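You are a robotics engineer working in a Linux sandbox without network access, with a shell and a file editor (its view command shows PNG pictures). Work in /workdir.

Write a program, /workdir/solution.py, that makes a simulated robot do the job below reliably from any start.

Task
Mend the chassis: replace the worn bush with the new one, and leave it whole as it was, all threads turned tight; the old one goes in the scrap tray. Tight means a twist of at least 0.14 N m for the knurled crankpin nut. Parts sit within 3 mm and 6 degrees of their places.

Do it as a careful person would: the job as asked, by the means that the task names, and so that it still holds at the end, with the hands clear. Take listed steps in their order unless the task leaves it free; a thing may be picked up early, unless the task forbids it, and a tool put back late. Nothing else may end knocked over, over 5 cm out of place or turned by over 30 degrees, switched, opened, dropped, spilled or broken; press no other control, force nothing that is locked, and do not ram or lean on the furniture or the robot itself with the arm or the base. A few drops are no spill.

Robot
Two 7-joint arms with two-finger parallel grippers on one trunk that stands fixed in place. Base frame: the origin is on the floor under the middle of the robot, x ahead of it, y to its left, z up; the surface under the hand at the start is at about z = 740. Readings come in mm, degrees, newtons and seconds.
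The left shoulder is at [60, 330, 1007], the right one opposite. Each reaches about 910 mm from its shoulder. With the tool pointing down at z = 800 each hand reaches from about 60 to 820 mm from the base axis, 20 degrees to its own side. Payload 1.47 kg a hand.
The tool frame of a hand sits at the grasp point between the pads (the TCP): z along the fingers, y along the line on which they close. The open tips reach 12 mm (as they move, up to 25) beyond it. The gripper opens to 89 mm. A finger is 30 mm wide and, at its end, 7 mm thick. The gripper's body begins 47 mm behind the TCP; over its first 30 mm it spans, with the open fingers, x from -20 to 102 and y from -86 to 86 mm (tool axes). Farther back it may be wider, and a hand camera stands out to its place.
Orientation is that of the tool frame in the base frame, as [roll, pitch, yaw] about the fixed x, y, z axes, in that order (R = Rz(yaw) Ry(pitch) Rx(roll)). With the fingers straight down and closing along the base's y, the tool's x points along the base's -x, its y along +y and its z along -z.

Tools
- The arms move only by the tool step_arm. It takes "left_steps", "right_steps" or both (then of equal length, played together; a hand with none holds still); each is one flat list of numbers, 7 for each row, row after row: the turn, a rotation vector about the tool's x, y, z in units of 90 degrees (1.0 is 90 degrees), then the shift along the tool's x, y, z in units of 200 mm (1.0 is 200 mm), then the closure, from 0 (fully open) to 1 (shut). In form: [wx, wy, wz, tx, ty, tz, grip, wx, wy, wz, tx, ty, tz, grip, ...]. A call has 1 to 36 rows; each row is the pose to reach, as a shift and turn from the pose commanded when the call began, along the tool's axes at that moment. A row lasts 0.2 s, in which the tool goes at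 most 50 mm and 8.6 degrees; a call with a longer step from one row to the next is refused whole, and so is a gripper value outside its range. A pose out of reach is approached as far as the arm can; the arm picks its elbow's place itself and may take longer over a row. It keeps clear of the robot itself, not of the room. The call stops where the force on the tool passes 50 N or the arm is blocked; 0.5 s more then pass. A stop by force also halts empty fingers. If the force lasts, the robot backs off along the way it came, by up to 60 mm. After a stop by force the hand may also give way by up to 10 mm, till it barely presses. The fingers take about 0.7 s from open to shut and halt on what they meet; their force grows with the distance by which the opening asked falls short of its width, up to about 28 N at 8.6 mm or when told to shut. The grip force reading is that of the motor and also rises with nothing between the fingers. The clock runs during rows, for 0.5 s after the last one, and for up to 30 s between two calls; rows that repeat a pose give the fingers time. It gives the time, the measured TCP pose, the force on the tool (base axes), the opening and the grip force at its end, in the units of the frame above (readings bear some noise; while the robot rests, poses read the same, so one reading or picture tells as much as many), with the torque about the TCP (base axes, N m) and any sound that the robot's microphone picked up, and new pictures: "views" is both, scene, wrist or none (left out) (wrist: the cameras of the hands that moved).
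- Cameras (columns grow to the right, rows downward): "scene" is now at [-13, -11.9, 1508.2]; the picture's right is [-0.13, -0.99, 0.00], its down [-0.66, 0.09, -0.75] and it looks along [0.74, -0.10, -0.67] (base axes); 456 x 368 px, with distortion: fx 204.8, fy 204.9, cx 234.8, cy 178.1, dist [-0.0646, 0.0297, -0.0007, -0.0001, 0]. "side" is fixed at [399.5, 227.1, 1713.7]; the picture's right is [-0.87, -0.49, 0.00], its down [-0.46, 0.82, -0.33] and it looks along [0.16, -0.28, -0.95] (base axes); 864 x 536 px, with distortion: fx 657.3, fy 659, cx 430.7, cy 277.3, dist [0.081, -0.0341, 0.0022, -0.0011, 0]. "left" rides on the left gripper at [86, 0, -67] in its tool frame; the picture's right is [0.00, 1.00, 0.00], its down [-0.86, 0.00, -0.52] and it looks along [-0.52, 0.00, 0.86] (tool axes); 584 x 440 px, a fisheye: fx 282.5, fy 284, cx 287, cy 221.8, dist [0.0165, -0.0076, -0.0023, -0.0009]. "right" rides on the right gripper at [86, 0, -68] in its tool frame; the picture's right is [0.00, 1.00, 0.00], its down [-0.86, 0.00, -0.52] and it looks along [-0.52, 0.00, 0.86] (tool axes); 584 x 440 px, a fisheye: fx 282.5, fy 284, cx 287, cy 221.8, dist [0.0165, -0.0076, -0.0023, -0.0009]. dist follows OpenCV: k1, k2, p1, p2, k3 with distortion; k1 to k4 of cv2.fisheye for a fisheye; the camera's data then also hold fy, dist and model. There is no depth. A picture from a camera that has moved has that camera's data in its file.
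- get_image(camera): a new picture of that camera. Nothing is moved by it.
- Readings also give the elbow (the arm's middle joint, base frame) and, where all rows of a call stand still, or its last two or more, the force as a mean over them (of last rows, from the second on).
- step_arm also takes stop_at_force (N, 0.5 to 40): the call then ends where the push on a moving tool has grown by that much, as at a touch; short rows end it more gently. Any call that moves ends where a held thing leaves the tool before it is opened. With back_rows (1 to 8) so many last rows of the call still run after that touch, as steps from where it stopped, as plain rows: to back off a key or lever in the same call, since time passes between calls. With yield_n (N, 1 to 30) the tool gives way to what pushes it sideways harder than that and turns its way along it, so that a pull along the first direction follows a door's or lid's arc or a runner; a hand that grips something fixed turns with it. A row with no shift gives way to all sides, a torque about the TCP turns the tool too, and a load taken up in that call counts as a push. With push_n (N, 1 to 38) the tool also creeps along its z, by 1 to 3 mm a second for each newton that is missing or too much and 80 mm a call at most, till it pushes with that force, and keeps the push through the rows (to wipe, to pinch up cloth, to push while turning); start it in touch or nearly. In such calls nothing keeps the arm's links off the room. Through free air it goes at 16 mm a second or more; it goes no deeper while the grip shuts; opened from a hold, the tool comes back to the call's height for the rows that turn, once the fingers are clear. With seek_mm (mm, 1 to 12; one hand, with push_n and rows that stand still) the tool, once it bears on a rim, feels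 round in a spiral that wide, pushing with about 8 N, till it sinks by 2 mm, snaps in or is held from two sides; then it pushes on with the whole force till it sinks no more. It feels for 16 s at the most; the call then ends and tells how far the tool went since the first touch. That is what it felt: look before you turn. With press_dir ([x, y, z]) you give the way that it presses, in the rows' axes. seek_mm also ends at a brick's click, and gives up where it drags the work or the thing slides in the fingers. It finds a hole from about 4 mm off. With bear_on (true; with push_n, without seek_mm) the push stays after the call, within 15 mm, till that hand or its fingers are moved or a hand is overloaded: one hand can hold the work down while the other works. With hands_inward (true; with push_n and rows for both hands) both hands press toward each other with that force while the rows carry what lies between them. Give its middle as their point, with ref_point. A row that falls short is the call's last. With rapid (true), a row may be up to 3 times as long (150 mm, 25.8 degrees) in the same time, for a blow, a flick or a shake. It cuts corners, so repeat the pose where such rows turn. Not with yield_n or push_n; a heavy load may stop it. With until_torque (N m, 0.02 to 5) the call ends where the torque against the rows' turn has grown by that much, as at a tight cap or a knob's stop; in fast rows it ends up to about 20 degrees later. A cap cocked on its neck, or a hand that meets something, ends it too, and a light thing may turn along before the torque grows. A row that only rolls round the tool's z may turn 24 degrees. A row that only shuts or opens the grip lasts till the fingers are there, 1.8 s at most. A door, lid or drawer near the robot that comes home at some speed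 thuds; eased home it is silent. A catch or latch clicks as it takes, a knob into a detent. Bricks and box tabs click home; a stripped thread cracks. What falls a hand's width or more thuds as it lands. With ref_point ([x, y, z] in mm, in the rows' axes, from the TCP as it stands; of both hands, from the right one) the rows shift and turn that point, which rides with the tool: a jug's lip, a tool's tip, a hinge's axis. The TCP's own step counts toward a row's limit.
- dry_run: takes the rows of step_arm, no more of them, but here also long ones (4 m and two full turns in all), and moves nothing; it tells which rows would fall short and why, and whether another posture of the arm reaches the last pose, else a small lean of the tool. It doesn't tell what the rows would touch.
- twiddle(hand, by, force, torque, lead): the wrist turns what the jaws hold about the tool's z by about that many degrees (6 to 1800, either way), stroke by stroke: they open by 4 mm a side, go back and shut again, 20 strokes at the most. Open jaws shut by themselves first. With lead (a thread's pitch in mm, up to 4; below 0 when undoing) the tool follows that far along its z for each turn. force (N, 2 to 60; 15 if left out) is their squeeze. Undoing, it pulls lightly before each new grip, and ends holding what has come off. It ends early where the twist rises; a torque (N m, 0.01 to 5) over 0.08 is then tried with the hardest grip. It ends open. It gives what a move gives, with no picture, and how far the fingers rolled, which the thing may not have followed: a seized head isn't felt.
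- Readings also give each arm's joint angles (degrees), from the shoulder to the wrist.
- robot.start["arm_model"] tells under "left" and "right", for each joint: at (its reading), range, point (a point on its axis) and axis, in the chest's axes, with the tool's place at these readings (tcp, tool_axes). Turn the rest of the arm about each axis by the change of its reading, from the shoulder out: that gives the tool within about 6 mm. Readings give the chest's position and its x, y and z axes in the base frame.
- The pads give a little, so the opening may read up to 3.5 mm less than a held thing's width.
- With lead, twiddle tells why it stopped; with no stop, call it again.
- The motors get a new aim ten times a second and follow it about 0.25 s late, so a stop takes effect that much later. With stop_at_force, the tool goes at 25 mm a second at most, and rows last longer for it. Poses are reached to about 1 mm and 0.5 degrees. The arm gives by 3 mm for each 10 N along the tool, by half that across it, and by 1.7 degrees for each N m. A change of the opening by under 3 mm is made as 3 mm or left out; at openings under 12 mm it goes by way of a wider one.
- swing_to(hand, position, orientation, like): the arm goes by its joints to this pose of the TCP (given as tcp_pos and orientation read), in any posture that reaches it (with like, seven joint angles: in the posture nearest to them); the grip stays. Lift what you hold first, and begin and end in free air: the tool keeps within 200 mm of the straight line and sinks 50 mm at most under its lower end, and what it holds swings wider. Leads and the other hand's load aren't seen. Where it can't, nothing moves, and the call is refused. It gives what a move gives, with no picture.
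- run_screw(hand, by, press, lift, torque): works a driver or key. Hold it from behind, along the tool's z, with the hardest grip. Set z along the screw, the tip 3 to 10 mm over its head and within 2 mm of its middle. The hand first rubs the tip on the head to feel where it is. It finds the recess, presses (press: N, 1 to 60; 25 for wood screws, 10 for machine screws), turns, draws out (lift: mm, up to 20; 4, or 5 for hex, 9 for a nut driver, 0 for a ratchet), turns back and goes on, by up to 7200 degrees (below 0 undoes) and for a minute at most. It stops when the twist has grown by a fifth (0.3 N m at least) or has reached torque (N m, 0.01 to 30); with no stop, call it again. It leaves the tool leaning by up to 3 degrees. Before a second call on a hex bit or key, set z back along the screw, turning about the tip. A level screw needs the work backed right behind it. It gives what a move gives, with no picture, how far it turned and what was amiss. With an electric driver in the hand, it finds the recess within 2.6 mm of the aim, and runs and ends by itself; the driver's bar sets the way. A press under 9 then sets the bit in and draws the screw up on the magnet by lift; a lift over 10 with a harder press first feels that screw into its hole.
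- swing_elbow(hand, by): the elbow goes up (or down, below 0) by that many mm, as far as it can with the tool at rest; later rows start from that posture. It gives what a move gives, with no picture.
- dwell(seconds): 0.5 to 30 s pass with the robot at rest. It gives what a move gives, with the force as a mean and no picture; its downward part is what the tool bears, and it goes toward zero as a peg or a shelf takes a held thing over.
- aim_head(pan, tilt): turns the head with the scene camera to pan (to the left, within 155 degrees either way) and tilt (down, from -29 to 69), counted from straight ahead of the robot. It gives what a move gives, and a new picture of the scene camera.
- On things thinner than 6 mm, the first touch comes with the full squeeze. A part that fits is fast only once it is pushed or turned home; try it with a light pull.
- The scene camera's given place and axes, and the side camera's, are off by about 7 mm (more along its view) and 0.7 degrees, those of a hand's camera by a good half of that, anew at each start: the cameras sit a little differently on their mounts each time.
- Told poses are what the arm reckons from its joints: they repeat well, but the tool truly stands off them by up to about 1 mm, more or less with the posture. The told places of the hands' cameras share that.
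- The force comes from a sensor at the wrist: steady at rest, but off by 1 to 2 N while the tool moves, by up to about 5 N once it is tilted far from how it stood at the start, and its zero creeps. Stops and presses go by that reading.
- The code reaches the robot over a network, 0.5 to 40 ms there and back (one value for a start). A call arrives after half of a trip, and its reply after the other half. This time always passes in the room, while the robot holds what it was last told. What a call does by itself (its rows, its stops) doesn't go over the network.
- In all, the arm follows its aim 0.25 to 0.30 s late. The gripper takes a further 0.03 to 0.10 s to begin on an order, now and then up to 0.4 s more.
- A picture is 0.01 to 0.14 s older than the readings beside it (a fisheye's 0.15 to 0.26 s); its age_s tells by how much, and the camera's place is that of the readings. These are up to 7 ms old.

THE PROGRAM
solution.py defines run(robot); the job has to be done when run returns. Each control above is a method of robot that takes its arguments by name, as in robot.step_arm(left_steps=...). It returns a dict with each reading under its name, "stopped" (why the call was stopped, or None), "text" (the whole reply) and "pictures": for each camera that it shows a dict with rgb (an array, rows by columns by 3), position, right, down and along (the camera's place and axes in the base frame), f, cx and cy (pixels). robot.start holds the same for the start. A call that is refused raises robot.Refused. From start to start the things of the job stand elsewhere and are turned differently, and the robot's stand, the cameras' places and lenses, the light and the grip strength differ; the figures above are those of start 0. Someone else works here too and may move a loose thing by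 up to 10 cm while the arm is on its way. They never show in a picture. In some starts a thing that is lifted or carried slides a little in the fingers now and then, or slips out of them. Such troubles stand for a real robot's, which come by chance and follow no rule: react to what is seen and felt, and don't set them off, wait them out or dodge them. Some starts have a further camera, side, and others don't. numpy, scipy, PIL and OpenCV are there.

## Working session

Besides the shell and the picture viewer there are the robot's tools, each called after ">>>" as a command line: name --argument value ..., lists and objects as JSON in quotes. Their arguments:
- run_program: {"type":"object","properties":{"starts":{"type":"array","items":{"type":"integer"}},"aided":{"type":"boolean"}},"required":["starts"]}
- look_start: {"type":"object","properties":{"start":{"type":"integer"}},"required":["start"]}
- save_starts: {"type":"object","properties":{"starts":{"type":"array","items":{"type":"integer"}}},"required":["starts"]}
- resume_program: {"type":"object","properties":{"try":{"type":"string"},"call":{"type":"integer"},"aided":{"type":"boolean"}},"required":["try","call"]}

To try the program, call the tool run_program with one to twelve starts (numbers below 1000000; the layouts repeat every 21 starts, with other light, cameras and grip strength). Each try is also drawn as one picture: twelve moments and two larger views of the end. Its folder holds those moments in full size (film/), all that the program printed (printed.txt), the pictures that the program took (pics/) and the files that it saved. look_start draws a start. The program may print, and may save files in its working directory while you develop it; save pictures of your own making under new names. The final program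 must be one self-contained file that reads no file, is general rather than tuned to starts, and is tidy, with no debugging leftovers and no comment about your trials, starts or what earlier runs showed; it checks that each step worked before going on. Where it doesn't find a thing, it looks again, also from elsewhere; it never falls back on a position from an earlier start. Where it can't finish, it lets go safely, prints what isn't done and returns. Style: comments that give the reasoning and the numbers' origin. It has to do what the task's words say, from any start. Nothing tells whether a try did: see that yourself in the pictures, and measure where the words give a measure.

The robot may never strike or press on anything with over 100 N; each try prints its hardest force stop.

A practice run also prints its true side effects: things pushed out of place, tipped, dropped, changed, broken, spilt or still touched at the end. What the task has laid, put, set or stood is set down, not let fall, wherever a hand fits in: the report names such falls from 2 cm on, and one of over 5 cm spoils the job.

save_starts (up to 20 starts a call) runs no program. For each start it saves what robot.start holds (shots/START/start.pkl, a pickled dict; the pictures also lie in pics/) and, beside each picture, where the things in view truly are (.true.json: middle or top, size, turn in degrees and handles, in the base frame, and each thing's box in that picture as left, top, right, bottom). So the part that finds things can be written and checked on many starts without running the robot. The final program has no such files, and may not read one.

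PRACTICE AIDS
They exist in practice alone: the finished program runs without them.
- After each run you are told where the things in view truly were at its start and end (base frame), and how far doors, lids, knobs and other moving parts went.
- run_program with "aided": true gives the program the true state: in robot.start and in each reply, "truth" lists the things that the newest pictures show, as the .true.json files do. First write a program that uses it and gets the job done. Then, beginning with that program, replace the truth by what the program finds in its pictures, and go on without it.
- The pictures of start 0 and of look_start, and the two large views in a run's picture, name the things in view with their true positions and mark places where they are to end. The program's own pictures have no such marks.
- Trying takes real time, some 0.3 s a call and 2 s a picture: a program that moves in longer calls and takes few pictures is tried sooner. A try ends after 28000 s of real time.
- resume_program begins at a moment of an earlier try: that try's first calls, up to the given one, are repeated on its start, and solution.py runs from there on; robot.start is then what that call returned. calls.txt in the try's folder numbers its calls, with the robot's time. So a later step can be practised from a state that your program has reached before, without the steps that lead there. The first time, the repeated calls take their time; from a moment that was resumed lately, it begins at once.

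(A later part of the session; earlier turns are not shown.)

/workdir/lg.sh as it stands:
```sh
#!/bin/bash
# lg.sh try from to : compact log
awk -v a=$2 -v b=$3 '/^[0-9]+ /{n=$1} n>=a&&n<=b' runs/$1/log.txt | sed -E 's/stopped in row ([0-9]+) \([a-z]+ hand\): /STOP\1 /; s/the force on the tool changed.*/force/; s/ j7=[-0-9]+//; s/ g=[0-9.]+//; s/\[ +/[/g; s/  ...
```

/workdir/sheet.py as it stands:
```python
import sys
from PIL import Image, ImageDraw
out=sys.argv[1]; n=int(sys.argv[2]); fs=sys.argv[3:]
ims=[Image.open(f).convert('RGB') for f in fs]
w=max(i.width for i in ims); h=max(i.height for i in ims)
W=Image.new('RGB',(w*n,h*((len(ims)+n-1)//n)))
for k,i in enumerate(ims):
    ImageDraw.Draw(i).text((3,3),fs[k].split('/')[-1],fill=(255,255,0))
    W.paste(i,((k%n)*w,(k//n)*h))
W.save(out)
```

```bash
cd /workdir && ./lg.sh 012_start5 1 27 300 | grep -v "^ T"; ./lg.sh 012_start17 136 145 420| grep -v "^ T"; ./lg.sh 012_start18 97 101 420 | grep -v "^ T"; ls runs/012_start5/film; python sheet.py /tmp/a.png 3 $(ls runs/012_start5/film/*.png | tail -2) $(ls runs/012_start13/film/*.png | tail -1) $(ls runs/012_start17/film/*.png | tail -1) $(ls runs/012_start18/film/*.png | tail -1)
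```

```text
1 2s l go<retire<survey n5 p=[339.8 309.9 999.7] yaw=20 F=[0. 0. 0.2] Mz=0.01 w=88.9 
2 3s r go<retire<survey n5 p=[339.7 -310.5 999.8] yaw=-24 F=[0. 0.3 -0.1] Mz=0.01 w=88.9 
3 6s l go<travel<lookouts n8 p=[560. 130.3 1019.4] yaw=13 F=[0. 0.1 0.1] Mz=0.01 w=88.9 
4 8s l still<open<lookouts n1 p=[560. 129.1 1019.7] yaw=13 F=[0.1 -0.1 0.3] Mz=0.01 w=88.9 
5 8s l still<look<look n1 p=[560. 129.2 1019.6] yaw=13 F=[0.1 0.1 0.2] Mz=0.01 w=88.9 
 match wheels share=0.65 [648. -68.] 88
 find_chassis True [646.4 -69.6] 89.7
 match new bush share=0.97 [490. 257.5] 0
 match scrap tray share=0.00 [770. 147.5] -90
6 13s l go<retire<travel n8 p=[339.5 310.6 998.6] yaw=31 F=[-0.1 0. -0.6] Mz=0.01 w=88.9 
7 15s r go<travel<lookouts n8 p=[561.5 -130.5 1020.6] yaw=-14 F=[-0.3 0.3 0.1] Mz=0.00 w=88.9 
8 16s r still<open<lookouts n1 p=[561.9 -130.6 1020.6] yaw=-14 F=[-0.1 -0.2 -0.2] Mz=0.00 w=88.9 
9 17s r still<look<look n1 p=[561.9 -130.6 1020.7] yaw=-14 F=[0.1 0. -0.1] Mz=0.00 w=88.9 
 match scrap tray share=0.85 [517.5 -367.5] -66
10 20s r go<retire<travel n8 p=[339.1 -310.4 999.1] yaw=-31 F=[0.6 0.2 -0.5] Mz=0.00 w=88.9 
11 24s l go<travel<circle n12 p=[612.3 -48.9 950.3] yaw=1 F=[0. 0. 0.] Mz=0.00 w=88.9 
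12 25s l still<open<circle n1 p=[612.4 -48.8 949. ] yaw=1 F=[0.3 -0.1 0.3] Mz=0.01 w=88.9 
13 26s l still<look<look n1 p=[612.5 -48.7 949.1] yaw=1 F=[0.3 0. 0.2] Mz=0.00 w=88.9 
14 27s l go<travel<circle n3 p=[610.7 31. 865.1] yaw=6 F=[-0.1 -0.2 0.1] Mz=0.01 w=88.9 
15 28s l still<look<look n1 p=[610.6 30.7 865. ] yaw=6 F=[0. -0.3 0.2] Mz=0.01 w=88.9 
16 30s l roll<circle<new n4 p=[610.7 30.5 865. ] yaw=97 F=[0.2 0. 0.2] Mz=0.01 w=88.9 
17 30s l still<look<look n1 p=[610.7 30.6 865. ] yaw=97 F=[0.1 -0.1 0. ] Mz=0.01 w=88.9 
18 32s l roll<circle<new n4 p=[611. 30.8 865.1] yaw=187 F=[0.1 0. 0.6] Mz=0.00 w=88.9 
19 32s l still<look<look n1 p=[611. 30.7 865.1] yaw=187 F=[-0.1 -0.1 0.4] Mz=0.00 w=88.9 
20 34s l roll<circle<new n4 p=[610.9 30. 865.9] yaw=277 F=[-0.3 -0.4 0.4] Mz=0.01 w=88.9 
21 35s l still<look<look n1 p=[610.9 30. 865. ] yaw=276 F=[0. -0.1 0.2] Mz=0.01 w=88.9 
22 36s l go<circle<new n2 p=[561. 31.2 920.1] yaw=276 F=[-0.3 -0.8 0.1] Mz=0.00 w=88.9 
23 36s l still<look<look n1 p=[561. 31.2 919.6] yaw=276 F=[-0.1 -0.2 0.1] Mz=0.00 w=88.9 
24 39s l roll<circle<new n12 p=[561. 31.1 920.4] yaw=6 F=[0.2 0.1 0.2] Mz=0.01 w=88.9 
 circle left pin=[609.59, 30.42] hub=[646. 30.2] mount=[1.66, -3.28, -1.27, -0.19, -0.3, -0.03]
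25 46s l go<retire<travel n10 p=[358.7 284.8 991.4] yaw=31 F=[-0.1 0. 0.2] Mz=0.01 w=88.9 STOP10 the arm was blocked; the commanded pose is now the measured one
 | the left forearm leant on something, up to 23 N
 | stops so far: 1
!!! Trouble: the left hand fell short of [340. 310. 1000.]: STOP10 the arm was blocked; the commanded pose is now the measured one.
26 49s l go<travel<circle n11 p=[610.4 -49.8 950.7] yaw=1 F=[-0.2 0.1 0.8] Mz=0.02 w=88.9 
 | stops so far: 1
27 50s l still<open<circle n1 p=[610.1 -50.1 950.2] yaw=1 F=[0.2 -0.3 0.2] Mz=0.01 w=88.9 
 | stops so far: 1
136 290s l go<travel<park n7 p=[389.9 228.9 875.4] yaw=28 F=[-0.3 0.3 -1. ] Mz=0.01 w=20.2 
137 291s l still<look<look n1 p=[390.1 228.9 875.1] yaw=28 F=[-0.3 0. -0.9] Mz=0.01 w=20.2 
 match rod share=0.58 [490.5 187.4] 92
 match new bush share=0.93 [655. 375.] 0
 match right nut share=0.85 [532.4 -12.5] 0
138 294s l go<set_down<park n3 p=[389.6 229. 789.3] yaw=28 F=[-0.4 -0.1 -0.4] Mz=-0.02 w=20.2 
139 296s l feel_to<set_down<park n15 p=[389.6 229. 770.4] yaw=28 F=[-0.6 0.3 -1. ] Mz=-0.01 w=20.2 STOP12 force
140 297s l feel_to<set_down<park n5 p=[389.7 229.2 770.2] yaw=28 F=[-0.2 0.1 -0.4] Mz=0.00 w=20.2 STOP2 force
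141 298s l still<open<set_down n1 p=[389.7 229.2 770.2] yaw=28 F=[-0.4 0. -0.4] Mz=-0.01 w=33.8 
142 300s l go<set_down<park n3 p=[389.6 229.6 875.3] yaw=28 F=[-0.1 0. -0.1] Mz=0.00 w=33.8 
143 301s l go<retire<travel n4 p=[340.4 309.8 1000.7] yaw=41 F=[0.2 0. 0.3] Mz=0.00 w=33.8 
144 304s r go<travel<take n14 p=[388.1 217.6 876.1] yaw=23 F=[0. -0.1 -0.2] Mz=0.00 w=88.9 
 | right hand out of reach, approached as far as the arm can: row 14 (row 14: the arm would meet the other arm; short by 12.0 mm and 1.0 degrees)
!!! Trouble: the right hand fell short of [390. 229. 875.]: out of reach.
145 305s r go<travel<take n1 p=[388.6 217.1 877.1] yaw=23 F=[-0.1 -0.1 0.2] Mz=0.01 w=88.9 
 | right hand out of reach, approached as far as the arm can: row 1 (row 1: the arm would meet the other arm; short by 12.0 mm and 1.0 degrees)
!!! Trouble: the right hand fell short of [390. 229. 875.]: out of reach.
97 227s l roll<stroke<remove_nut n14 p=[659.7 30.1 850.8] yaw=286 F=[0.4 0.3 1. ] Mz=0.00 w=26.1 
98 229s l feel_to<remove_nut<<lambda> n7 p=[659.9 29.5 858.5] yaw=286 F=[0. 0.2 0. ] Mz=-0.01 w=26.1 
99 230s l go<remove_nut<<lambda> n1 p=[660.4 30.6 874.8] yaw=286 F=[0.1 -0.1 -0.1] Mz=0.00 w=26.1 
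100 232s l go<travel<park n5 p=[588.8 -47.9 875.1] yaw=272 F=[-0.1 -0.2 0.2] Mz=-0.01 w=26.1 
 | left hand out of reach, approached as far as the arm can: row 4 (row 4: joint 1 at its end (1 is at the shoulder); short by 26.0 mm and 3.0 degrees)
!!! Trouble: the left hand fell short of [550. -90. 875.]: out of reach.
101 232s l go<travel<park n2 p=[585.8 -50.2 875. ] yaw=272 F=[0.2 -0.2 -0.2] Mz=0.00 w=26.1 
 | left hand out of reach, approached as far as the arm can: row 1 (row 1: joint 1 at its end (1 is at the shoulder); short by 25.0 mm and 3.0 degrees)
!!! Trouble: the left hand fell short of [550. -90. 875.]: out of reach.
00_0s.png
01_13s.png
02_30s.png
03_46s.png
04_58s.png
05_72s.png
06_90s.png
07_102s.png
08_121s.png
09_135s.png
10_164s.png
11_178s.png
```

View /tmp/a.png

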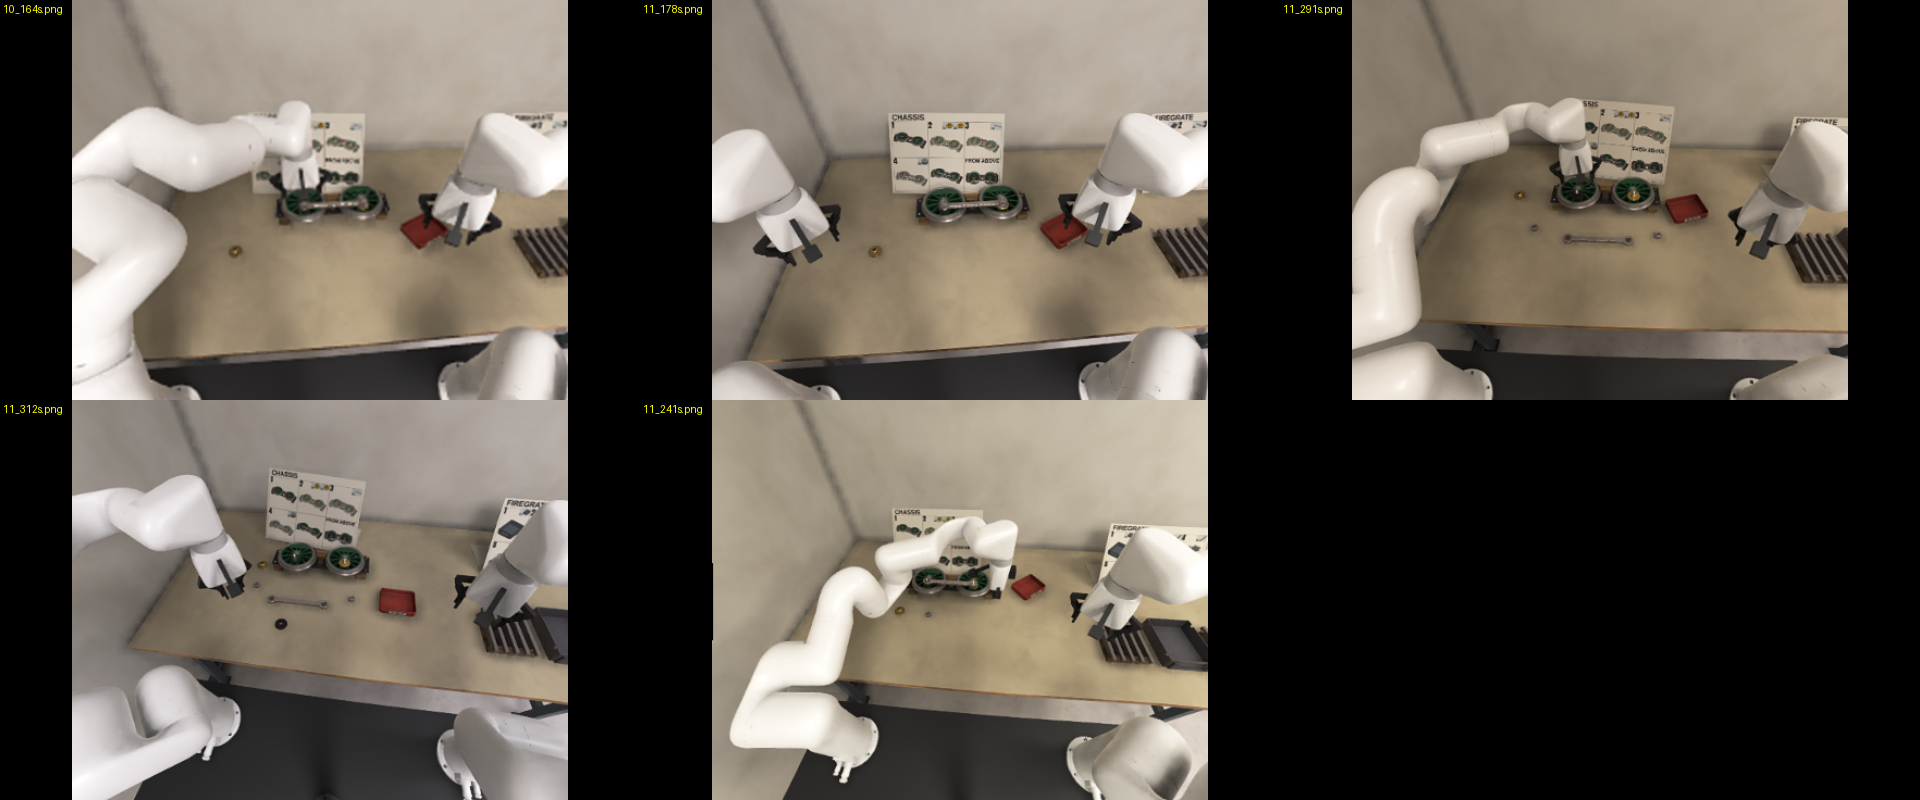

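```bash
cd /workdir && ls && cat build.sh && cat debug.py && cat lg.sh && cat src/a_head.py src/b_view.py
```

```text
__pycache__
build.sh
crop.py
debug.py
dev.py
e1.py
e2.py
e3.py
e4.py
e5.py
e6.py
e7.py
e8.py
e9.py
final.py
lg.sh
lib.py
mk.sh
pics
runs
sheet.py
shots
solution.py
src
src_old
start0
summ.py
t1.py
t2.py
t3.py
t4.py
t5.py
t6.py
vis0.py
#!/bin/bash
cd /workdir; cat src/[a-z]_*.py > final.py
if [ "$1" = final ]; then cp final.py solution.py; else cat final.py debug.py $1 > solution.py; fi
python -m py_compile solution.py && wc -l final.py


# ================= development only
import pickle, time as _time
np.set_printoptions(suppress=True, linewidth=200, precision=1)
_log = open('log.txt', 'w'); _n = [0]; _looks = []; _truth = {}; _job = [None]; _t0 = _time.time()
def log(*a):
    print(*a, file=_log, flush=True)
def _fmt(t): return f"{t['name'][:9]}{[int(x) for x in t['centre']]}y{t['yaw']:.0f}t{t['tilt']}".replace(' ', '')
_play = Arm.play
def play(self, rows, views="none", **options):
    import sys
    f = sys._getframe(1); names = []
    while f and f.f_code.co_name != 'attempt' and len(names) < 5:
        names.append(f.f_code.co_name); f = f.f_back
    _n[0] += 1
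    try:
        return _play(self, rows, views, **options)
    finally:
        r = self.reply
        log(f"{_n[0]} {r['time_s']:.0f}s {self.name[0]} {'<'.join(names[:3])} n{len(rows)} p={self.tcp} yaw={self.yaw:.0f} j7={self.read('joint angles')[6]:.0f} F={self.read('wrist_force')} Mz={self.read('moment')[2]:.2f} w={self.opening} g={self.read('gripper_force')} {(r['stopped'] or '')[:190]}")
        for l in r['text'].split('\n'):
            if not l.startswith(('left_','right_','chest','head pan','time_s','stopped in')) and 'joints allow' not in l and l.strip(): log('    |', l[:300])
        if views != 'none' and r.get('truth'):
            log('    T', *[_fmt(t) for t in r['truth'] if 'centre' in t and ('bush' in t['name'] or 'nut' in t['name'] or 'rod' in t['name'] or 'tray' in t['name'])])
Arm.play = play
_look = Arm.look
def look(self):
    v = _look(self); v.n = _n[0]
    _looks.append(dict(n=_n[0], arm=self.name, tcp=self.tcp, axes=self.axes, opening=self.opening, mount=self.mount, truth=self.reply.get('truth'), load=self.load and self.load.name, grasp=getattr(self, 'grasp', None)))
    pickle.dump(_looks, open('looks.pkl', 'wb'))
    return v
Arm.look = look
def _trace(cls, name, after):
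    old = getattr(cls, name)
    def new(self, *a, **k):
        r = old(self, *a, **k); log('   ', name, after(self, r, *a)); return r
    setattr(cls, name, new)
_trace(Thing, 'match', lambda s, r, *a: f"{s.name} share={r[0]:.2f} {r[1]} {r[2]:.0f}")
_trace(Part, 'measure', lambda s, r, *a: f"{s.name} score={r:.2f} {np.round(s.xy,2).tolist()} z={s.z:.1f} turn={s.turn:.2f}")
_trace(Part, 'height_on_pin', lambda s, r, *a: f"{s.name} h={r[0]:.1f} score={r[1]:.2f}")
_trace(Job, 'circle', lambda s, r, arm, *a: f"{arm.name} pin={np.round(r[1],2).tolist()} hub={r[0]} mount={np.round(arm.mount,2).tolist()}")
_trace(Job, 'find_chassis', lambda s, r, *a: f"{r} {s.chassis.xy} {s.chassis.turn:.1f}")
_print = print
def print(*a, **k):
    if 'file' in k: return _print(*a, **k)
    _print(f'[{_n[0]}]', *a); log('!!!', *a)
_run = run
def run(robot):
    _run(robot); _print('calls', _n[0], 'real', round(_time.time() - _t0))
#!/bin/bash
# lg.sh try from to : compact log
awk -v a=$2 -v b=$3 '/^[0-9]+ /{n=$1} n>=a&&n<=b' runs/$1/log.txt | sed -E 's/stopped in row ([0-9]+) \([a-z]+ hand\): /STOP\1 /; s/the force on the tool changed.*/force/; s/ j7=[-0-9]+//; s/ g=[0-9.]+//; s/\[ +/[/g; s/ +/ /g' | cut -c1-${4:-200}
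"""Mend the chassis: swap the worn crankpin bush for the new one.

The work follows the leaflet, first backwards and then forwards: both nuts off,
rod off, worn bush off and into the scrap tray, new bush on, rod on, both nuts
on and tight.  Lengths are in mm, angles in degrees, all in the base frame.

The fits catch a part that is at most 1.5 mm off, and the hand cameras are
mounted some 4 mm off, so each hand first calibrates its camera on the chassis.
Every loose part is looked for afresh just before it is taken, and is measured
in the fingers just before it is fitted, since it may have been moved or have
slid.
"""
import itertools
import math
from collections import namedtuple

import cv2
import numpy as np
from scipy.optimize import least_squares
from scipy.spatial.transform import Rotation

# The kit's sizes, measured in close views and by touch.  Heights count from the
# table's top, which the task gives.
TABLE = 740.0
WHEEL_TOP = TABLE + 53.0        # the wheels' faces
HUB_TOP = TABLE + 61.4
SEAT = TABLE + 61.0             # the crank boss, on which a bush rests
ROD_SEAT = TABLE + 65.0         # a bush's flange, on which the rod rests
SHOULDER = TABLE + 76.5         # the crankpin's end, against which a nut tightens
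THREAD_TOP = TABLE + 84.0       # here an undone nut rests; the stud is plain above
STUD_TOP = TABLE + 88.5         # flush with a tight nut's top
TRAY_FLOOR = TABLE + 4.0
WHEELBASE = 200.0               # also the distance between the rod's eyes
THROW = 36.0                    # from a wheel's hub to its crankpin
GREEN_RADIUS = 65.4             # the painted centre of a wheel
PITCH = 1.25                    # an M8 thread

# With the TCP at this height a held part clears the studs by 15 mm.
CARRY = STUD_TOP + 46.5
# The task asks for 0.14 N m, and the torque reading scatters by about 0.02.
TIGHT, TIGHT_ENOUGH = 0.22, 0.17


class Trouble(Exception):
    """A step did not work; the message says what was seen or felt."""


def wrap(angle):
    return (angle + 180.0) % 360.0 - 180.0


def heading(vector):
    return math.degrees(math.atan2(vector[1], vector[0]))


def unit(angle):
    return np.array([math.cos(math.radians(angle)), math.sin(math.radians(angle))])


def at(xy, z):
    return np.array([xy[0], xy[1], z], float)


def turned(angle):
    return Rotation.from_euler("z", angle, degrees=True).as_matrix()


def length(vectors):
    return np.linalg.norm(vectors, axis=-1)


def ramp(values, zero, one):
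    return np.clip((values - zero) / (one - zero), 0.0, 1.0)


def grid(centre, half, step, z):
    """Points on a level plane, indexed [x, y]."""
    xs, ys = (c + np.arange(-round(h / step), round(h / step) + 1) * step
              for c, h in zip(centre, np.broadcast_to(half, 2)))
    return np.stack(np.broadcast_arrays(xs[:, None], ys[None, :], float(z)), -1)


def tip_reach(opening):
    """How far the fingertips reach beyond the TCP, as felt on the table."""
    return float(np.interp(opening, [26, 34, 44, 60, 88.7], [25.0, 24.5, 23.7, 21.0, 12.0]))

# ---------------------------------------------------------------- pictures

class View:
    """A picture with its camera's geometry.

    mount is the camera's offset from its told pose (shift and rotation vector,
    camera axes).  hand is the TCP's position, axes and opening for a hand
    camera, so that what the gripper hides can be left out.
    """

    def __init__(self, picture, mount=np.zeros(6), hand=None):
        self.picture, self.hand = picture, hand
        self.remount(mount)
        rgb = cv2.GaussianBlur(picture["rgb"].astype(np.float32), (0, 0), 0.7)
        # Colours are taken relative to the bare table, which fills most of the
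        # space before the robot; this removes the colour cast and the exposure.
        bare = grid((430.0, 50.0), (180.0, 400.0), 12.0, TABLE).reshape(-1, 3)
        seen = self.sample(rgb, self.project(bare))[self.shows(bare)]
        if len(seen) < 30:
            seen = rgb.reshape(-1, 3)
        self.colour = rgb / np.maximum(np.median(seen, axis=0), 20.0).astype(np.float32)
        self.slopes = {}

    def remount(self, mount):
        told = np.array([self.picture[name] for name in ("right", "down", "along")], float)
        self.eye = np.array(self.picture["position"], float) + mount[:3] @ told
        self.axes = Rotation.from_rotvec(mount[3:], degrees=True).as_matrix().T @ told

    def project(self, points):
        """Pixels (column, row) of points, by OpenCV's two lens models."""
        lens = self.picture
        x, y, z = np.moveaxis((points - self.eye) @ self.axes.T, -1, 0)
        k = lens.get("dist", np.zeros(5))
        if lens.get("model") == "fisheye":
            r = np.hypot(x, y) + 1e-9
            t = np.arctan2(r, z)
            scale = t * np.polyval([k[3], k[2], k[1], k[0], 1.0], t * t) / r
            u, v = x * scale, y * scale
        else:
            x, y = x / np.maximum(z, 1.0), y / np.maximum(z, 1.0)
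            r2 = np.minimum(x * x + y * y, 4.0)
            scale = np.polyval([k[4], k[1], k[0], 1.0], r2)
            u = x * scale + 2 * k[2] * x * y + k[3] * (r2 + 2 * x * x)
            v = y * scale + 2 * k[3] * x * y + k[2] * (r2 + 2 * y * y)
        return np.stack([lens["cx"] + lens["f"] * u,
                         lens["cy"] + lens.get("fy", lens["f"]) * v], -1)

    @staticmethod
    def sample(image, pixels):
        table = np.clip(pixels, -9, 9999).astype(np.float32)
        table = table.reshape(-1, pixels.shape[-2], 2)
        values = cv2.remap(image, table, None, cv2.INTER_LINEAR)
        return values.reshape(pixels.shape[:-1] + image.shape[2:])

    def shows(self, points):
        """Which points lie in the picture, and not behind the camera's own gripper."""
        rows, columns = self.picture["rgb"].shape[:2]
        u, v = np.moveaxis(self.project(points), -1, 0)
        rays = points - self.eye
        # The fisheyes' image circle ends about 60 degrees off their axis.
        inside = ((u > 2) & (u < columns - 3) & (v > 2) & (v < rows - 3)
                  & (rays @ self.axes[2] > 0.52 * length(rays)))
        if self.hand is None:
            return inside
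        # The fingers stand in a slab 16 mm to each side of the tool's y-z plane.
        # A ray gets through beyond the tips, between the pads below the palm, or
        # outside the fingers, which thicken into their links.
        tcp, axes, opening = self.hand
        eye, rays = (self.eye - tcp) @ axes, rays @ axes
        run = np.maximum(-rays[..., 0], 1e-6)
        enters, leaves = (eye[0] - 16.0) / run, np.minimum((eye[0] + 16.0) / run, 1.0)
        depth = eye[2] + enters * rays[..., 2]
        behind = tip_reach(opening) - depth
        between = (np.abs(eye[1] + leaves * rays[..., 1]) < opening / 2) & (depth > -36.0)
        thickness = np.interp(behind, [0, 30, 40, 60], [10, 14, 26, 80])
        outside = np.abs(eye[1] + enters * rays[..., 1]) > opening / 2 + thickness
        return inside & ((enters > 1) | (behind < -1.0) | between | (outside & (behind < 60.0)))

    def slope(self, channel):
        """Column and row derivatives, side by side, of what shows an edge best."""
        if channel not in self.slopes:
            r, g, b = np.moveaxis(self.colour, -1, 0)
            # Steel and table are often equally bright, so hue counts threefold.
            layers = {"green": [3 * (g - r)], "light": [g],
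                      "any": [np.sqrt(g + 0.02) * 1.6, 3 * (b - g) / np.sqrt(g + 0.3)]}[channel]
            self.slopes[channel] = np.dstack(
                [cv2.Sobel(layer, cv2.CV_32F, dx, 1 - dx, scale=1 / 8)
                 for dx in (1, 0) for layer in layers])
        return self.slopes[channel]

    def tint(self, colour, points):
        """How much each point looks like the named material, from 0 to 1."""
        r, g, b = np.moveaxis(self.sample(self.colour, self.project(points)), -1, 0)
        # Shadows leave these two ratios within 0.01 of the table's zero.  Blue
        # is about 0.07 on steel and -0.16 on brass; red is about 0.39 on the
        # tray and -0.26 on the wheels.
        red, blue = (r - g) / (r + g + 0.02), (b - g) / (b + g + 0.02)
        unpainted = ramp(np.abs(red), 0.2, 0.12)
        return self.shows(points) * {
            "steel": ramp(blue, 0.02, 0.045) * unpainted,
            "brass": ramp(blue, -0.04, -0.09) * unpainted,
            "dark": ramp(g, 0.5, 0.33) * unpainted,
            "red": ramp(red, 0.12, 0.25),
            "green": ramp(red, -0.07, -0.15)}[colour]


# ---------------------------------------------------------------- outlines
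# An outline is an array of rows (point, tangent) in a part's own frame, whose
# origin is the middle of the part's underside.  Tangents run anticlockwise.

def ring(radius, z, towards=0.0, arc=360.0, x=0.0, spacing=2.0):
    count = max(16, int(math.radians(arc) * radius / spacing))
    a = np.radians(towards + arc * ((np.arange(count) + 0.5) / count - 0.5))
    return np.stack([x + radius * np.cos(a), radius * np.sin(a), z + 0 * a,
                     -np.sin(a), np.cos(a), 0 * a], -1)


def nut_outline(near):
    """near is the direction of the camera: only that side's lower edge shows."""
    return np.vstack([ring(12.7, 11.8, near + 180, 200), ring(12.5, 12.0, near, 140, spacing=4),
                      ring(13.0, 0.5, near, 160), ring(4.2, 12.0, spacing=1.0)])


def bush_outline(near):
    return np.vstack([ring(21.8, 3.8, near + 180, 200), ring(22.0, 0.3, near, 160),
                      ring(9.8, 13.8, near + 180, 180), ring(7.6, 13.8, spacing=1.5)])


def rod_outline(_near):
    x = np.arange(-70.0, 71.0, 7.0)
    sides = [np.stack(np.broadcast_arrays(x, y, 9.8, 1.0, 0.0, 0.0), -1) for y in (-7.9, 7.9)]
    ends = [part for x, outward in ((-100.0, 180.0), (100.0, 0.0))
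            for part in (ring(17.9, 9.8, outward, 250, x, 3.0), ring(10.8, 10.0, x=x))]
    return np.vstack(sides + ends)


def edge_scores(view, outline, origins, axes, channel):
    """How well the picture bears out the outline (0 to 1) at each of many poses."""
    points = origins[:, None, :] + outline[:, :3] @ np.swapaxes(axes, 1, 2)
    middle = len(origins) // 2
    keep = view.shows(points[middle])
    if keep.sum() < 12:
        return np.zeros(len(origins))
    points = points[:, keep]
    pixels = view.project(points)
    along = view.project(points[middle] + 0.1 * outline[keep, 3:] @ axes[middle].T) - pixels[middle]
    tu, tv = (along / (length(along)[:, None] + 1e-9)).T[..., None]
    if channel == "groove":
        # A dark line: brighter a pixel and a half to either side.
        light, aside = view.colour[..., 1].copy(), 1.6 * np.hstack([tv, -tu])
        sides = np.minimum(view.sample(light, pixels + aside), view.sample(light, pixels - aside))
        strength = (sides - view.sample(light, pixels)) / (sides + 0.2) / 2
    else:
        du, dv = np.split(view.sample(view.slope(channel.strip("-")), pixels), 2, axis=-1)
        inward = du * tv - dv * tu
        if channel == "any":
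            # Edges that run across the outline belong to something else.
            strength = length(inward) - 0.7 * length(du * tu + dv * tv)
        else:
            strength = inward[..., 0] * (-1 if channel[0] == "-" else 1)
    # Saturating keeps one glint from outweighing a whole faint edge.
    strength = np.maximum(strength, 0)
    return (strength / (strength + 0.12)).mean(axis=1)


def search(score, guess, spans, steps, rounds=3):
    """The best parameters and their score, on a grid that is refined in rounds."""
    best, spans, steps = (np.array(a, float) for a in (guess, spans, steps))
    for _ in range(rounds):
        ranges = [np.arange(-round(s / d), round(s / d) + 1) * d for s, d in zip(spans, steps)]
        trials = best + np.array(list(itertools.product(*ranges)))
        # Shuffled batches bound the memory; each has the guess in its middle,
        # where edge_scores takes the edges' directions and what is hidden.
        scores = np.concatenate([
            np.delete(score(np.insert(batch, (len(batch) + 1) // 2, best, axis=0)),
                      (len(batch) + 1) // 2)
            for batch in np.array_split(trials, len(trials) // 1500 + 1)])
        best = trials[np.argmax(scores)]
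        spans, steps = np.minimum(spans, steps), steps / 3
    return best, float(scores.max())


def fit_level(view, outline, z, guess, spans, steps, channel="any"):
    """Fit (x, y, turn) of an outline that lies level at height z."""
    def score(poses):
        origins = np.column_stack([poses[:, :2], np.full(len(poses), z)])
        return edge_scores(view, outline, origins, turned(poses[:, 2:]), channel)
    return search(score, guess, spans, steps)



def adjust(views, mount, hub, inward):
    """Fit a camera's mount and a wheel's place to its views; returns (mount, hub, pin).

    inward is the heading from this wheel to the other.  The marks are each
    wheel's green disc, its bare hub, and the dark groove around its stud.
    The unknowns are the mount (6), hub (2), inward, and the crank (2).
    """
    shapes = 2 * [(ring(GREEN_RADIUS, 0.0, spacing=4.0), "green"), (ring(11.1, 0.0), "-green"),
                  (ring(3.85, 0.0, spacing=0.7), "groove")]

    def marks(guess):
        hubs = guess[6:8], guess[6:8] + WHEELBASE * unit(guess[8])
        return [mark for xy in hubs
                for mark in (at(xy, WHEEL_TOP), at(xy, HUB_TOP), at(xy + guess[9:], STUD_TOP))]

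    def scores(view, index, centres):
        outline, channel = shapes[index]
        return edge_scores(view, outline, centres, np.tile(np.eye(3), (len(centres), 1, 1)), channel)

    def misses(guess, sightings):
        for view in views:
            view.remount(guess[:6])
        centres = marks(guess)
        return np.array([view.project(centres[index]) - pixel for view, index, pixel in sightings])

    def refine(guess, span, used):
        sightings = []
        for view, index in itertools.product(views, used):
            # A disc's height is left free, as the camera's own may still be off.
            spans = (span, span, span if index % 3 == 0 else 0.0)
            centre, best = search(lambda centres: scores(view, index, centres), marks(guess)[index],
                                  spans, (span / 7, span / 7, span / 4))
            if best > 0.25 and view.shows(centre):
                sightings.append((view, index, view.project(centre)))
        if len(sightings) < len(views):
            raise Trouble("the wheels do not show in the close views")
        # Weak ties hold the mount near its told pose, and all else near the guess.
        fit = least_squares(lambda trial: np.concatenate([
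            misses(trial, sightings).ravel(), trial[:3] / 20, trial[3:6] / 2, (trial - guess)[6:] / 50]),
            guess, loss="soft_l1", f_scale=0.5).x
        agree = length(misses(fit, sightings)) < 1.5
        return fit, sum(good and index == 2 for good, (_, index, _) in zip(agree, sightings))

    # The large marks come first; then the groove is sought all round the hub.
    guess = np.concatenate([mount, hub, [inward, 0.0, 0.0]])
    for view in views:
        view.remount(mount)
    for span, used in ((18.0, (0, 3)), (5.0, (0, 1, 3, 4))):
        guess, _ = refine(guess, span, used)
    cranks = np.array([(THROW + more) * unit(angle) for angle in range(360) for more in (-1.5, -0.7, 0, 0.7, 1.5)])
    centres = np.column_stack([guess[6:8] + cranks, np.full(len(cranks), STUD_TOP)])
    guess[9:] = cranks[np.argmax(sum(scores(view, 2, centres) for view in views))]
    for span in (3.0, 1.5):
        guess, grooves = refine(guess, span, range(6))
    if grooves < 4:
        raise Trouble("the views of the crankpin do not agree")
    return guess[:6], guess[6:8], guess[6:8] + guess[9:]
```

```bash
cd /workdir && cat src/c_things.py src/d_arm.py
```

```text
# ---------------------------------------------------------------- things

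class Thing:
    """Something that stands at xy, turned by turn, with its underside at z.

    Its shape is a list of upright boxes with rounded corners, each given as
    (x, half length, half width, rounding, height) in the thing's own frame.
    """

    def __init__(self, name, colour, boxes):
        self.name, self.colour, self.boxes = name, colour, np.array(boxes, float)
        self.xy, self.turn, self.z = None, 0.0, TABLE
        self.height = self.boxes[:, 4].max()
        self.radius = (np.abs(self.boxes[:, 0]) + length(self.boxes[:, 1:3]) + self.boxes[:, 3]).max()
        self.round = not self.boxes[:, :3].any()

    def own_gap(self, points):
        """Level distance of points (own frame) from the boxes as high as they are."""
        gaps = []
        for x, half_length, half_width, rounding, height in self.boxes:
            beyond = np.abs(points[..., :2] - [x, 0.0]) - [half_length, half_width]
            gap = length(np.maximum(beyond, 0)) + np.minimum(beyond.max(axis=-1), 0) - rounding
            gaps.append(np.where(points[..., 2] <= height, gap, 999.0))
        return np.min(gaps, axis=0)

    def gap(self, points):
        return self.own_gap((points - at(self.xy, self.z)) @ turned(self.turn))

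    def hides(self, view, points):
        """Which of these points lie within the thing or behind it."""
        rays = view.eye - points
        rises = [np.maximum(z - points[..., 2:], 0) / rays[..., 2:]
                 for z in np.linspace(TABLE, self.z + self.height - 1, 5)]
        return np.min([self.gap(points + rise * rays) for rise in rises], axis=0) < 3.0

    def match(self, view, points, tint):
        """The best (share, xy, turn) of the thing's plan in a grid of tints.

        share is the part of the plan that has the tint, less that of a band
        around it.  Of two like things the one nearer the last known place wins.
        """
        step = points[1, 0, 0] - points[0, 0, 0]
        plan = grid((0.0, 0.0), self.radius + 12.0, step, 0.0)
        distance = 0.0 if self.xy is None else length(points[..., :2] - self.xy)
        found = []
        for turn in [0.0] if self.round else self.turn + np.arange(-90.0, 90.0, 4.0):
            gap = self.own_gap(plan @ turned(turn))
            inside, band = gap < 0, (gap > 4) & (gap < 12)
            shares = cv2.filter2D(tint, -1, inside / inside.sum() - band / band.sum(),
                                  borderType=cv2.BORDER_CONSTANT)
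            cell = np.unravel_index(np.argmax(shares - distance / 1500.0), shares.shape)
            found.append((float(shares[cell]), points[cell][:2], turn))
        return max(found, key=lambda each: each[0])


# width is what the fingers close on.  grasp is the TCP's height over the part's
# underside: shut fingertips reach 25 mm, and stay 2 mm over the table or flange.
Kind = namedtuple("Kind", "boxes outline width grasp seat")
NUT = Kind([(0, 0, 0, 13, 12)], nut_outline, 26.0, 27.0, SHOULDER)
BUSH = Kind([(0, 0, 0, 22, 4), (0, 0, 0, 10, 14)], bush_outline, 20.0, 31.0, SEAT)
ROD = Kind([(0, 100, 8, 0, 10), (-100, 0, 0, 18, 10), (100, 0, 0, 18, 10)],
           rod_outline, 16.0, 27.0, ROD_SEAT)
WHEELS = [(x, 0, 0, GREEN_RADIUS, 53) for x in (-100, 100)]
# Wheels with their flanges, the frame, and the blocks that it lies on.
CHASSIS = [(-100, 0, 0, 80, 55), (100, 0, 0, 80, 55), (0, 200, 42, 0, 37), (0, 187, 64, 0, 22)]
TRAY = [(0, 65, 50, 0, 28)]


class Part(Thing):
    """A thing that the hands move.  home is its place on the chassis."""

    def __init__(self, name, colour, kind):
        super().__init__(name, colour, kind.boxes)
        self.kind = kind
        self.home, self.home_turn, self.arm = None, 0.0, None
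        self.on_pin = False

    def seat(self):
        self.xy, self.turn, self.z = self.home, self.home_turn, self.kind.seat
        self.on_pin = True

    def outline(self, view):
        return self.kind.outline(heading(view.eye[:2] - self.xy) - self.turn)

    def measure(self, view, span):
        """Correct xy and turn by the outline, within span; returns its score."""
        swing = 0.0 if self.round else span / 2
        pose, score = fit_level(view, self.outline(view), self.z, [*self.xy, self.turn],
                                (span, span, swing), (0.8, 0.8, 0.6))
        self.xy, self.turn = pose[:2], pose[2]
        return score

    def height_on_pin(self, view):
        """(height over its seat, score) of the part, if it is on its pin."""
        outline = self.kind.outline(heading(view.eye[:2] - self.home) - self.home_turn)

        def score(poses):
            axes = np.broadcast_to(turned(self.home_turn), (len(poses), 3, 3))
            return edge_scores(view, outline, at(self.home, self.kind.seat) + poses, axes, "any")
        # A part has half a millimetre of play, and the pin's place is that sure.
        pose, best = search(score, (0, 0, 6), (0.6, 0.6, 9), (0.6, 0.6, 0.7), rounds=2)
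        return pose[2], best


# ---------------------------------------------------------------- arms

class Arm:
    """An arm that works with its fingers straight down.

    Yaw is 0 with the camera toward the robot, and grows anticlockwise as seen
    from above.  It is not wrapped, since the last joint has end stops.
    """

    FULL_OPENING = 88.7
    CAMERA = np.array([86.0, 0.0, -67.5])       # in the tool frame, from the task

    def __init__(self, robot, name):
        self.robot, self.name, self.reply = robot, name, robot.start
        self.side = 1 if name == "left" else -1
        self.shoulder = np.array([60.0, 330.0 * self.side])
        self.closure, self.load = 0.0, None
        self.mount, self.resting = np.zeros(6), False

    def read(self, what):
        return np.array(self.reply[f"{self.name}_{what}"], float)

    @property
    def tcp(self):
        return self.read("tcp_pos")

    @property
    def axes(self):
        return Rotation.from_euler("xyz", self.read("orientation"), degrees=True).as_matrix()

    @property
    def opening(self):
        return float(self.read("width"))

    @property
    def yaw(self):
        rough = self.yaw_at(self.tcp, self.read("joint angles")[6] + 180.0)
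        return rough + wrap(self.read("orientation")[2] - 180.0 - rough)

    def yaw_at(self, xy, wind=35.0):
        """The yaw at xy with the last joint wound this far from its lower stop.

        The elbow's place shifts that by up to 30 degrees, so 35 to 305 is safe.
        """
        return heading(xy[:2] - self.shoulder) + self.side * wind

    def yaw_like(self, xy, yaw):
        """That yaw as the wrist can take it at xy, or else its opposite."""
        middle = self.yaw_at(xy, 170.0)
        off = wrap(yaw - middle)
        return middle + (off if abs(off) <= 140.0 else wrap(off + 180.0))

    def spare_reach(self, xy, z=CARRY):
        # By the arm's model the wrist is at most 648 mm from the shoulder, and
        # 247 over and 76 behind the TCP; 20 mm keep the elbow from locking.
        return 56.0 + math.sqrt(648.0 ** 2 - (z - 760.0) ** 2) - length(xy - self.shoulder)

    def toward(self, xy, z):
        """The nearest place to xy that the hand reaches at height z."""
        return at(xy + min(self.spare_reach(xy, z), 0.0) * unit(heading(xy - self.shoulder)), z)

    def play(self, rows, views="none", **options):
        """Run rows of (turn, shift, closure); returns why they stopped, if so."""
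        steps = [float(value) for turn, shift, closure in rows
                 for value in (*np.divide(turn, 90.0), *np.divide(shift, 200.0), closure)]
        try:
            self.reply = self.robot.step_arm(**{self.name + "_steps": steps}, views=views, **options)
        except self.robot.Refused as refusal:
            raise Trouble(f"a move was refused: {refusal}") from None
        self.closure, self.resting = rows[-1][2], False
        if self.load and self.opening < self.load.kind.width - 6.0:
            part, self.load = self.load, None
            part.xy, part.z = self.tcp[:2], TABLE
            raise Trouble(f"the {part.name} slipped from the fingers")
        return self.reply["stopped"]

    def still(self, rows=1, **options):
        return self.play([(np.zeros(3), np.zeros(3), self.closure)] * rows, **options)

    def go(self, place, yaw=None):
        """Move through free air.

        Rows count from the commanded pose; reckoning them from the measured one
        takes out the arm's standing error.
        """
        yaw = self.yaw if yaw is None else yaw
        turn = yaw - self.yaw
        if abs(turn) > 280.0:
            self.go((self.tcp + place) / 2, yaw - turn / 2)
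            turn = yaw - self.yaw
        upright = Rotation.from_matrix(self.axes.T @ turned(self.yaw) @ np.diag([-1.0, 1.0, -1.0]))
        shift = self.axes.T @ (place - self.tcp)
        count = max(1, math.ceil(length(shift) / 40.0), math.ceil(abs(turn) / 8.0))
        stopped = self.play([
            ((upright * Rotation.from_euler("z", -turn * share, degrees=True)).as_rotvec(degrees=True),
             shift * share, self.closure) for share in np.arange(1, count + 1) / count])
        if stopped or length(self.tcp - place) > 8.0:
            raise Trouble(f"the {self.name} hand fell short of {place.round()}: {stopped or 'out of reach'}")

    def roll_rows(self, turn, rise, closure):
        count = max(1, math.ceil(abs(turn) / 23.0))
        return [((0, 0, -wrap(turn * share)), (0, 0, -rise * share), closure)
                for share in np.arange(1, count + 1) / count]

    def roll(self, turn, rise=0.0, hold=0, **options):
        rows = self.roll_rows(turn, rise, self.closure)
        return self.play(rows + rows[-1:] * hold, **options)

    def roll_range(self):
        """The yaws between which the wrist can roll here, 15 short of its stops."""
        middle = self.yaw - self.side * self.read("joint angles")[6]
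        return middle - 160.0, middle + 160.0

    def open(self, opening=FULL_OPENING):
        self.load, self.closure = None, 1.0 - opening / self.FULL_OPENING
        self.still()

    def shut(self):
        self.closure = 1.0
        self.still()

    def regrip(self, turn, opening):
        """Let go, roll by turn, and shut again once the wrist has come to rest."""
        closure = 1.0 - opening / self.FULL_OPENING
        rows = self.roll_rows(turn, 0.0, closure)
        self.play([(np.zeros(3), np.zeros(3), closure), *rows, rows[-1], (*rows[-1][:2], 1.0)])

    def feel_to(self, z, force=5.0, step=2.0):
        """Go straight up or down to z; True if something stops the hand first.

        A jolt can trip the stop as well, so only two stops at one height count.
        """
        stopped_at = math.inf
        for _ in range(5):
            shift = self.axes.T @ [0.0, 0.0, z - self.tcp[2]]
            count = min(36, math.ceil(length(shift) / step) + 1)
            if not self.play([(np.zeros(3), shift * share, self.closure)
                              for share in np.arange(1, count + 1) / count], stop_at_force=force):
                return False
            if abs(self.tcp[2] - stopped_at) < 1.0:
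                break
            stopped_at = self.tcp[2]
        return True

    def look(self):
        """A view from the hand at rest; its picture is up to 0.26 s old."""
        self.still(views="wrist")
        # The camera is placed by the TCP's reading, by which the hand is steered.
        picture = dict(self.reply["pictures"][self.name], position=self.tcp + self.axes @ self.CAMERA)
        return View(picture, self.mount, (self.tcp, self.axes, self.opening))

    def retire(self):
        """Go up and back beside the trunk, out of the other arm's way."""
        if self.resting:
            return
        if self.tcp[2] < CARRY - 5.0:
            self.go(at(self.tcp, CARRY))
        rest = np.array([340.0, 310.0 * self.side, 1000.0])
        # The wrist stays as it is wound, and is unwound only there in the clear.
        self.go(rest, self.yaw + self.yaw_at(rest) - self.yaw_at(self.tcp))
        if abs(self.yaw_at(rest) - self.yaw) > 30.0:
            self.roll(self.yaw_at(rest) - self.yaw)
        self.resting = True


def gripper_points(opening):
    """Points (x, y, height over the TCP) on the gripper's underside at yaw 0.

    The body's size is the task's; the fingers flare from their tips up to it.
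    The last points lie on the camera's line of sight to the fingertips.
    """
    fingers = [(x, side * (opening / 2 + flare), z) for x in (-17, 0, 17) for side in (-1, 1)
               for flare, z in ((0, -25), (9, -25), (20, 12), (35, 28))]
    body = grid((-41.0, 0.0), (61.0, 86.0), 12.2, 44.0).reshape(-1, 3)
    return np.vstack([fingers, body, np.linspace((-25, 0, -22), (-86, 0, 67), 8)])
```

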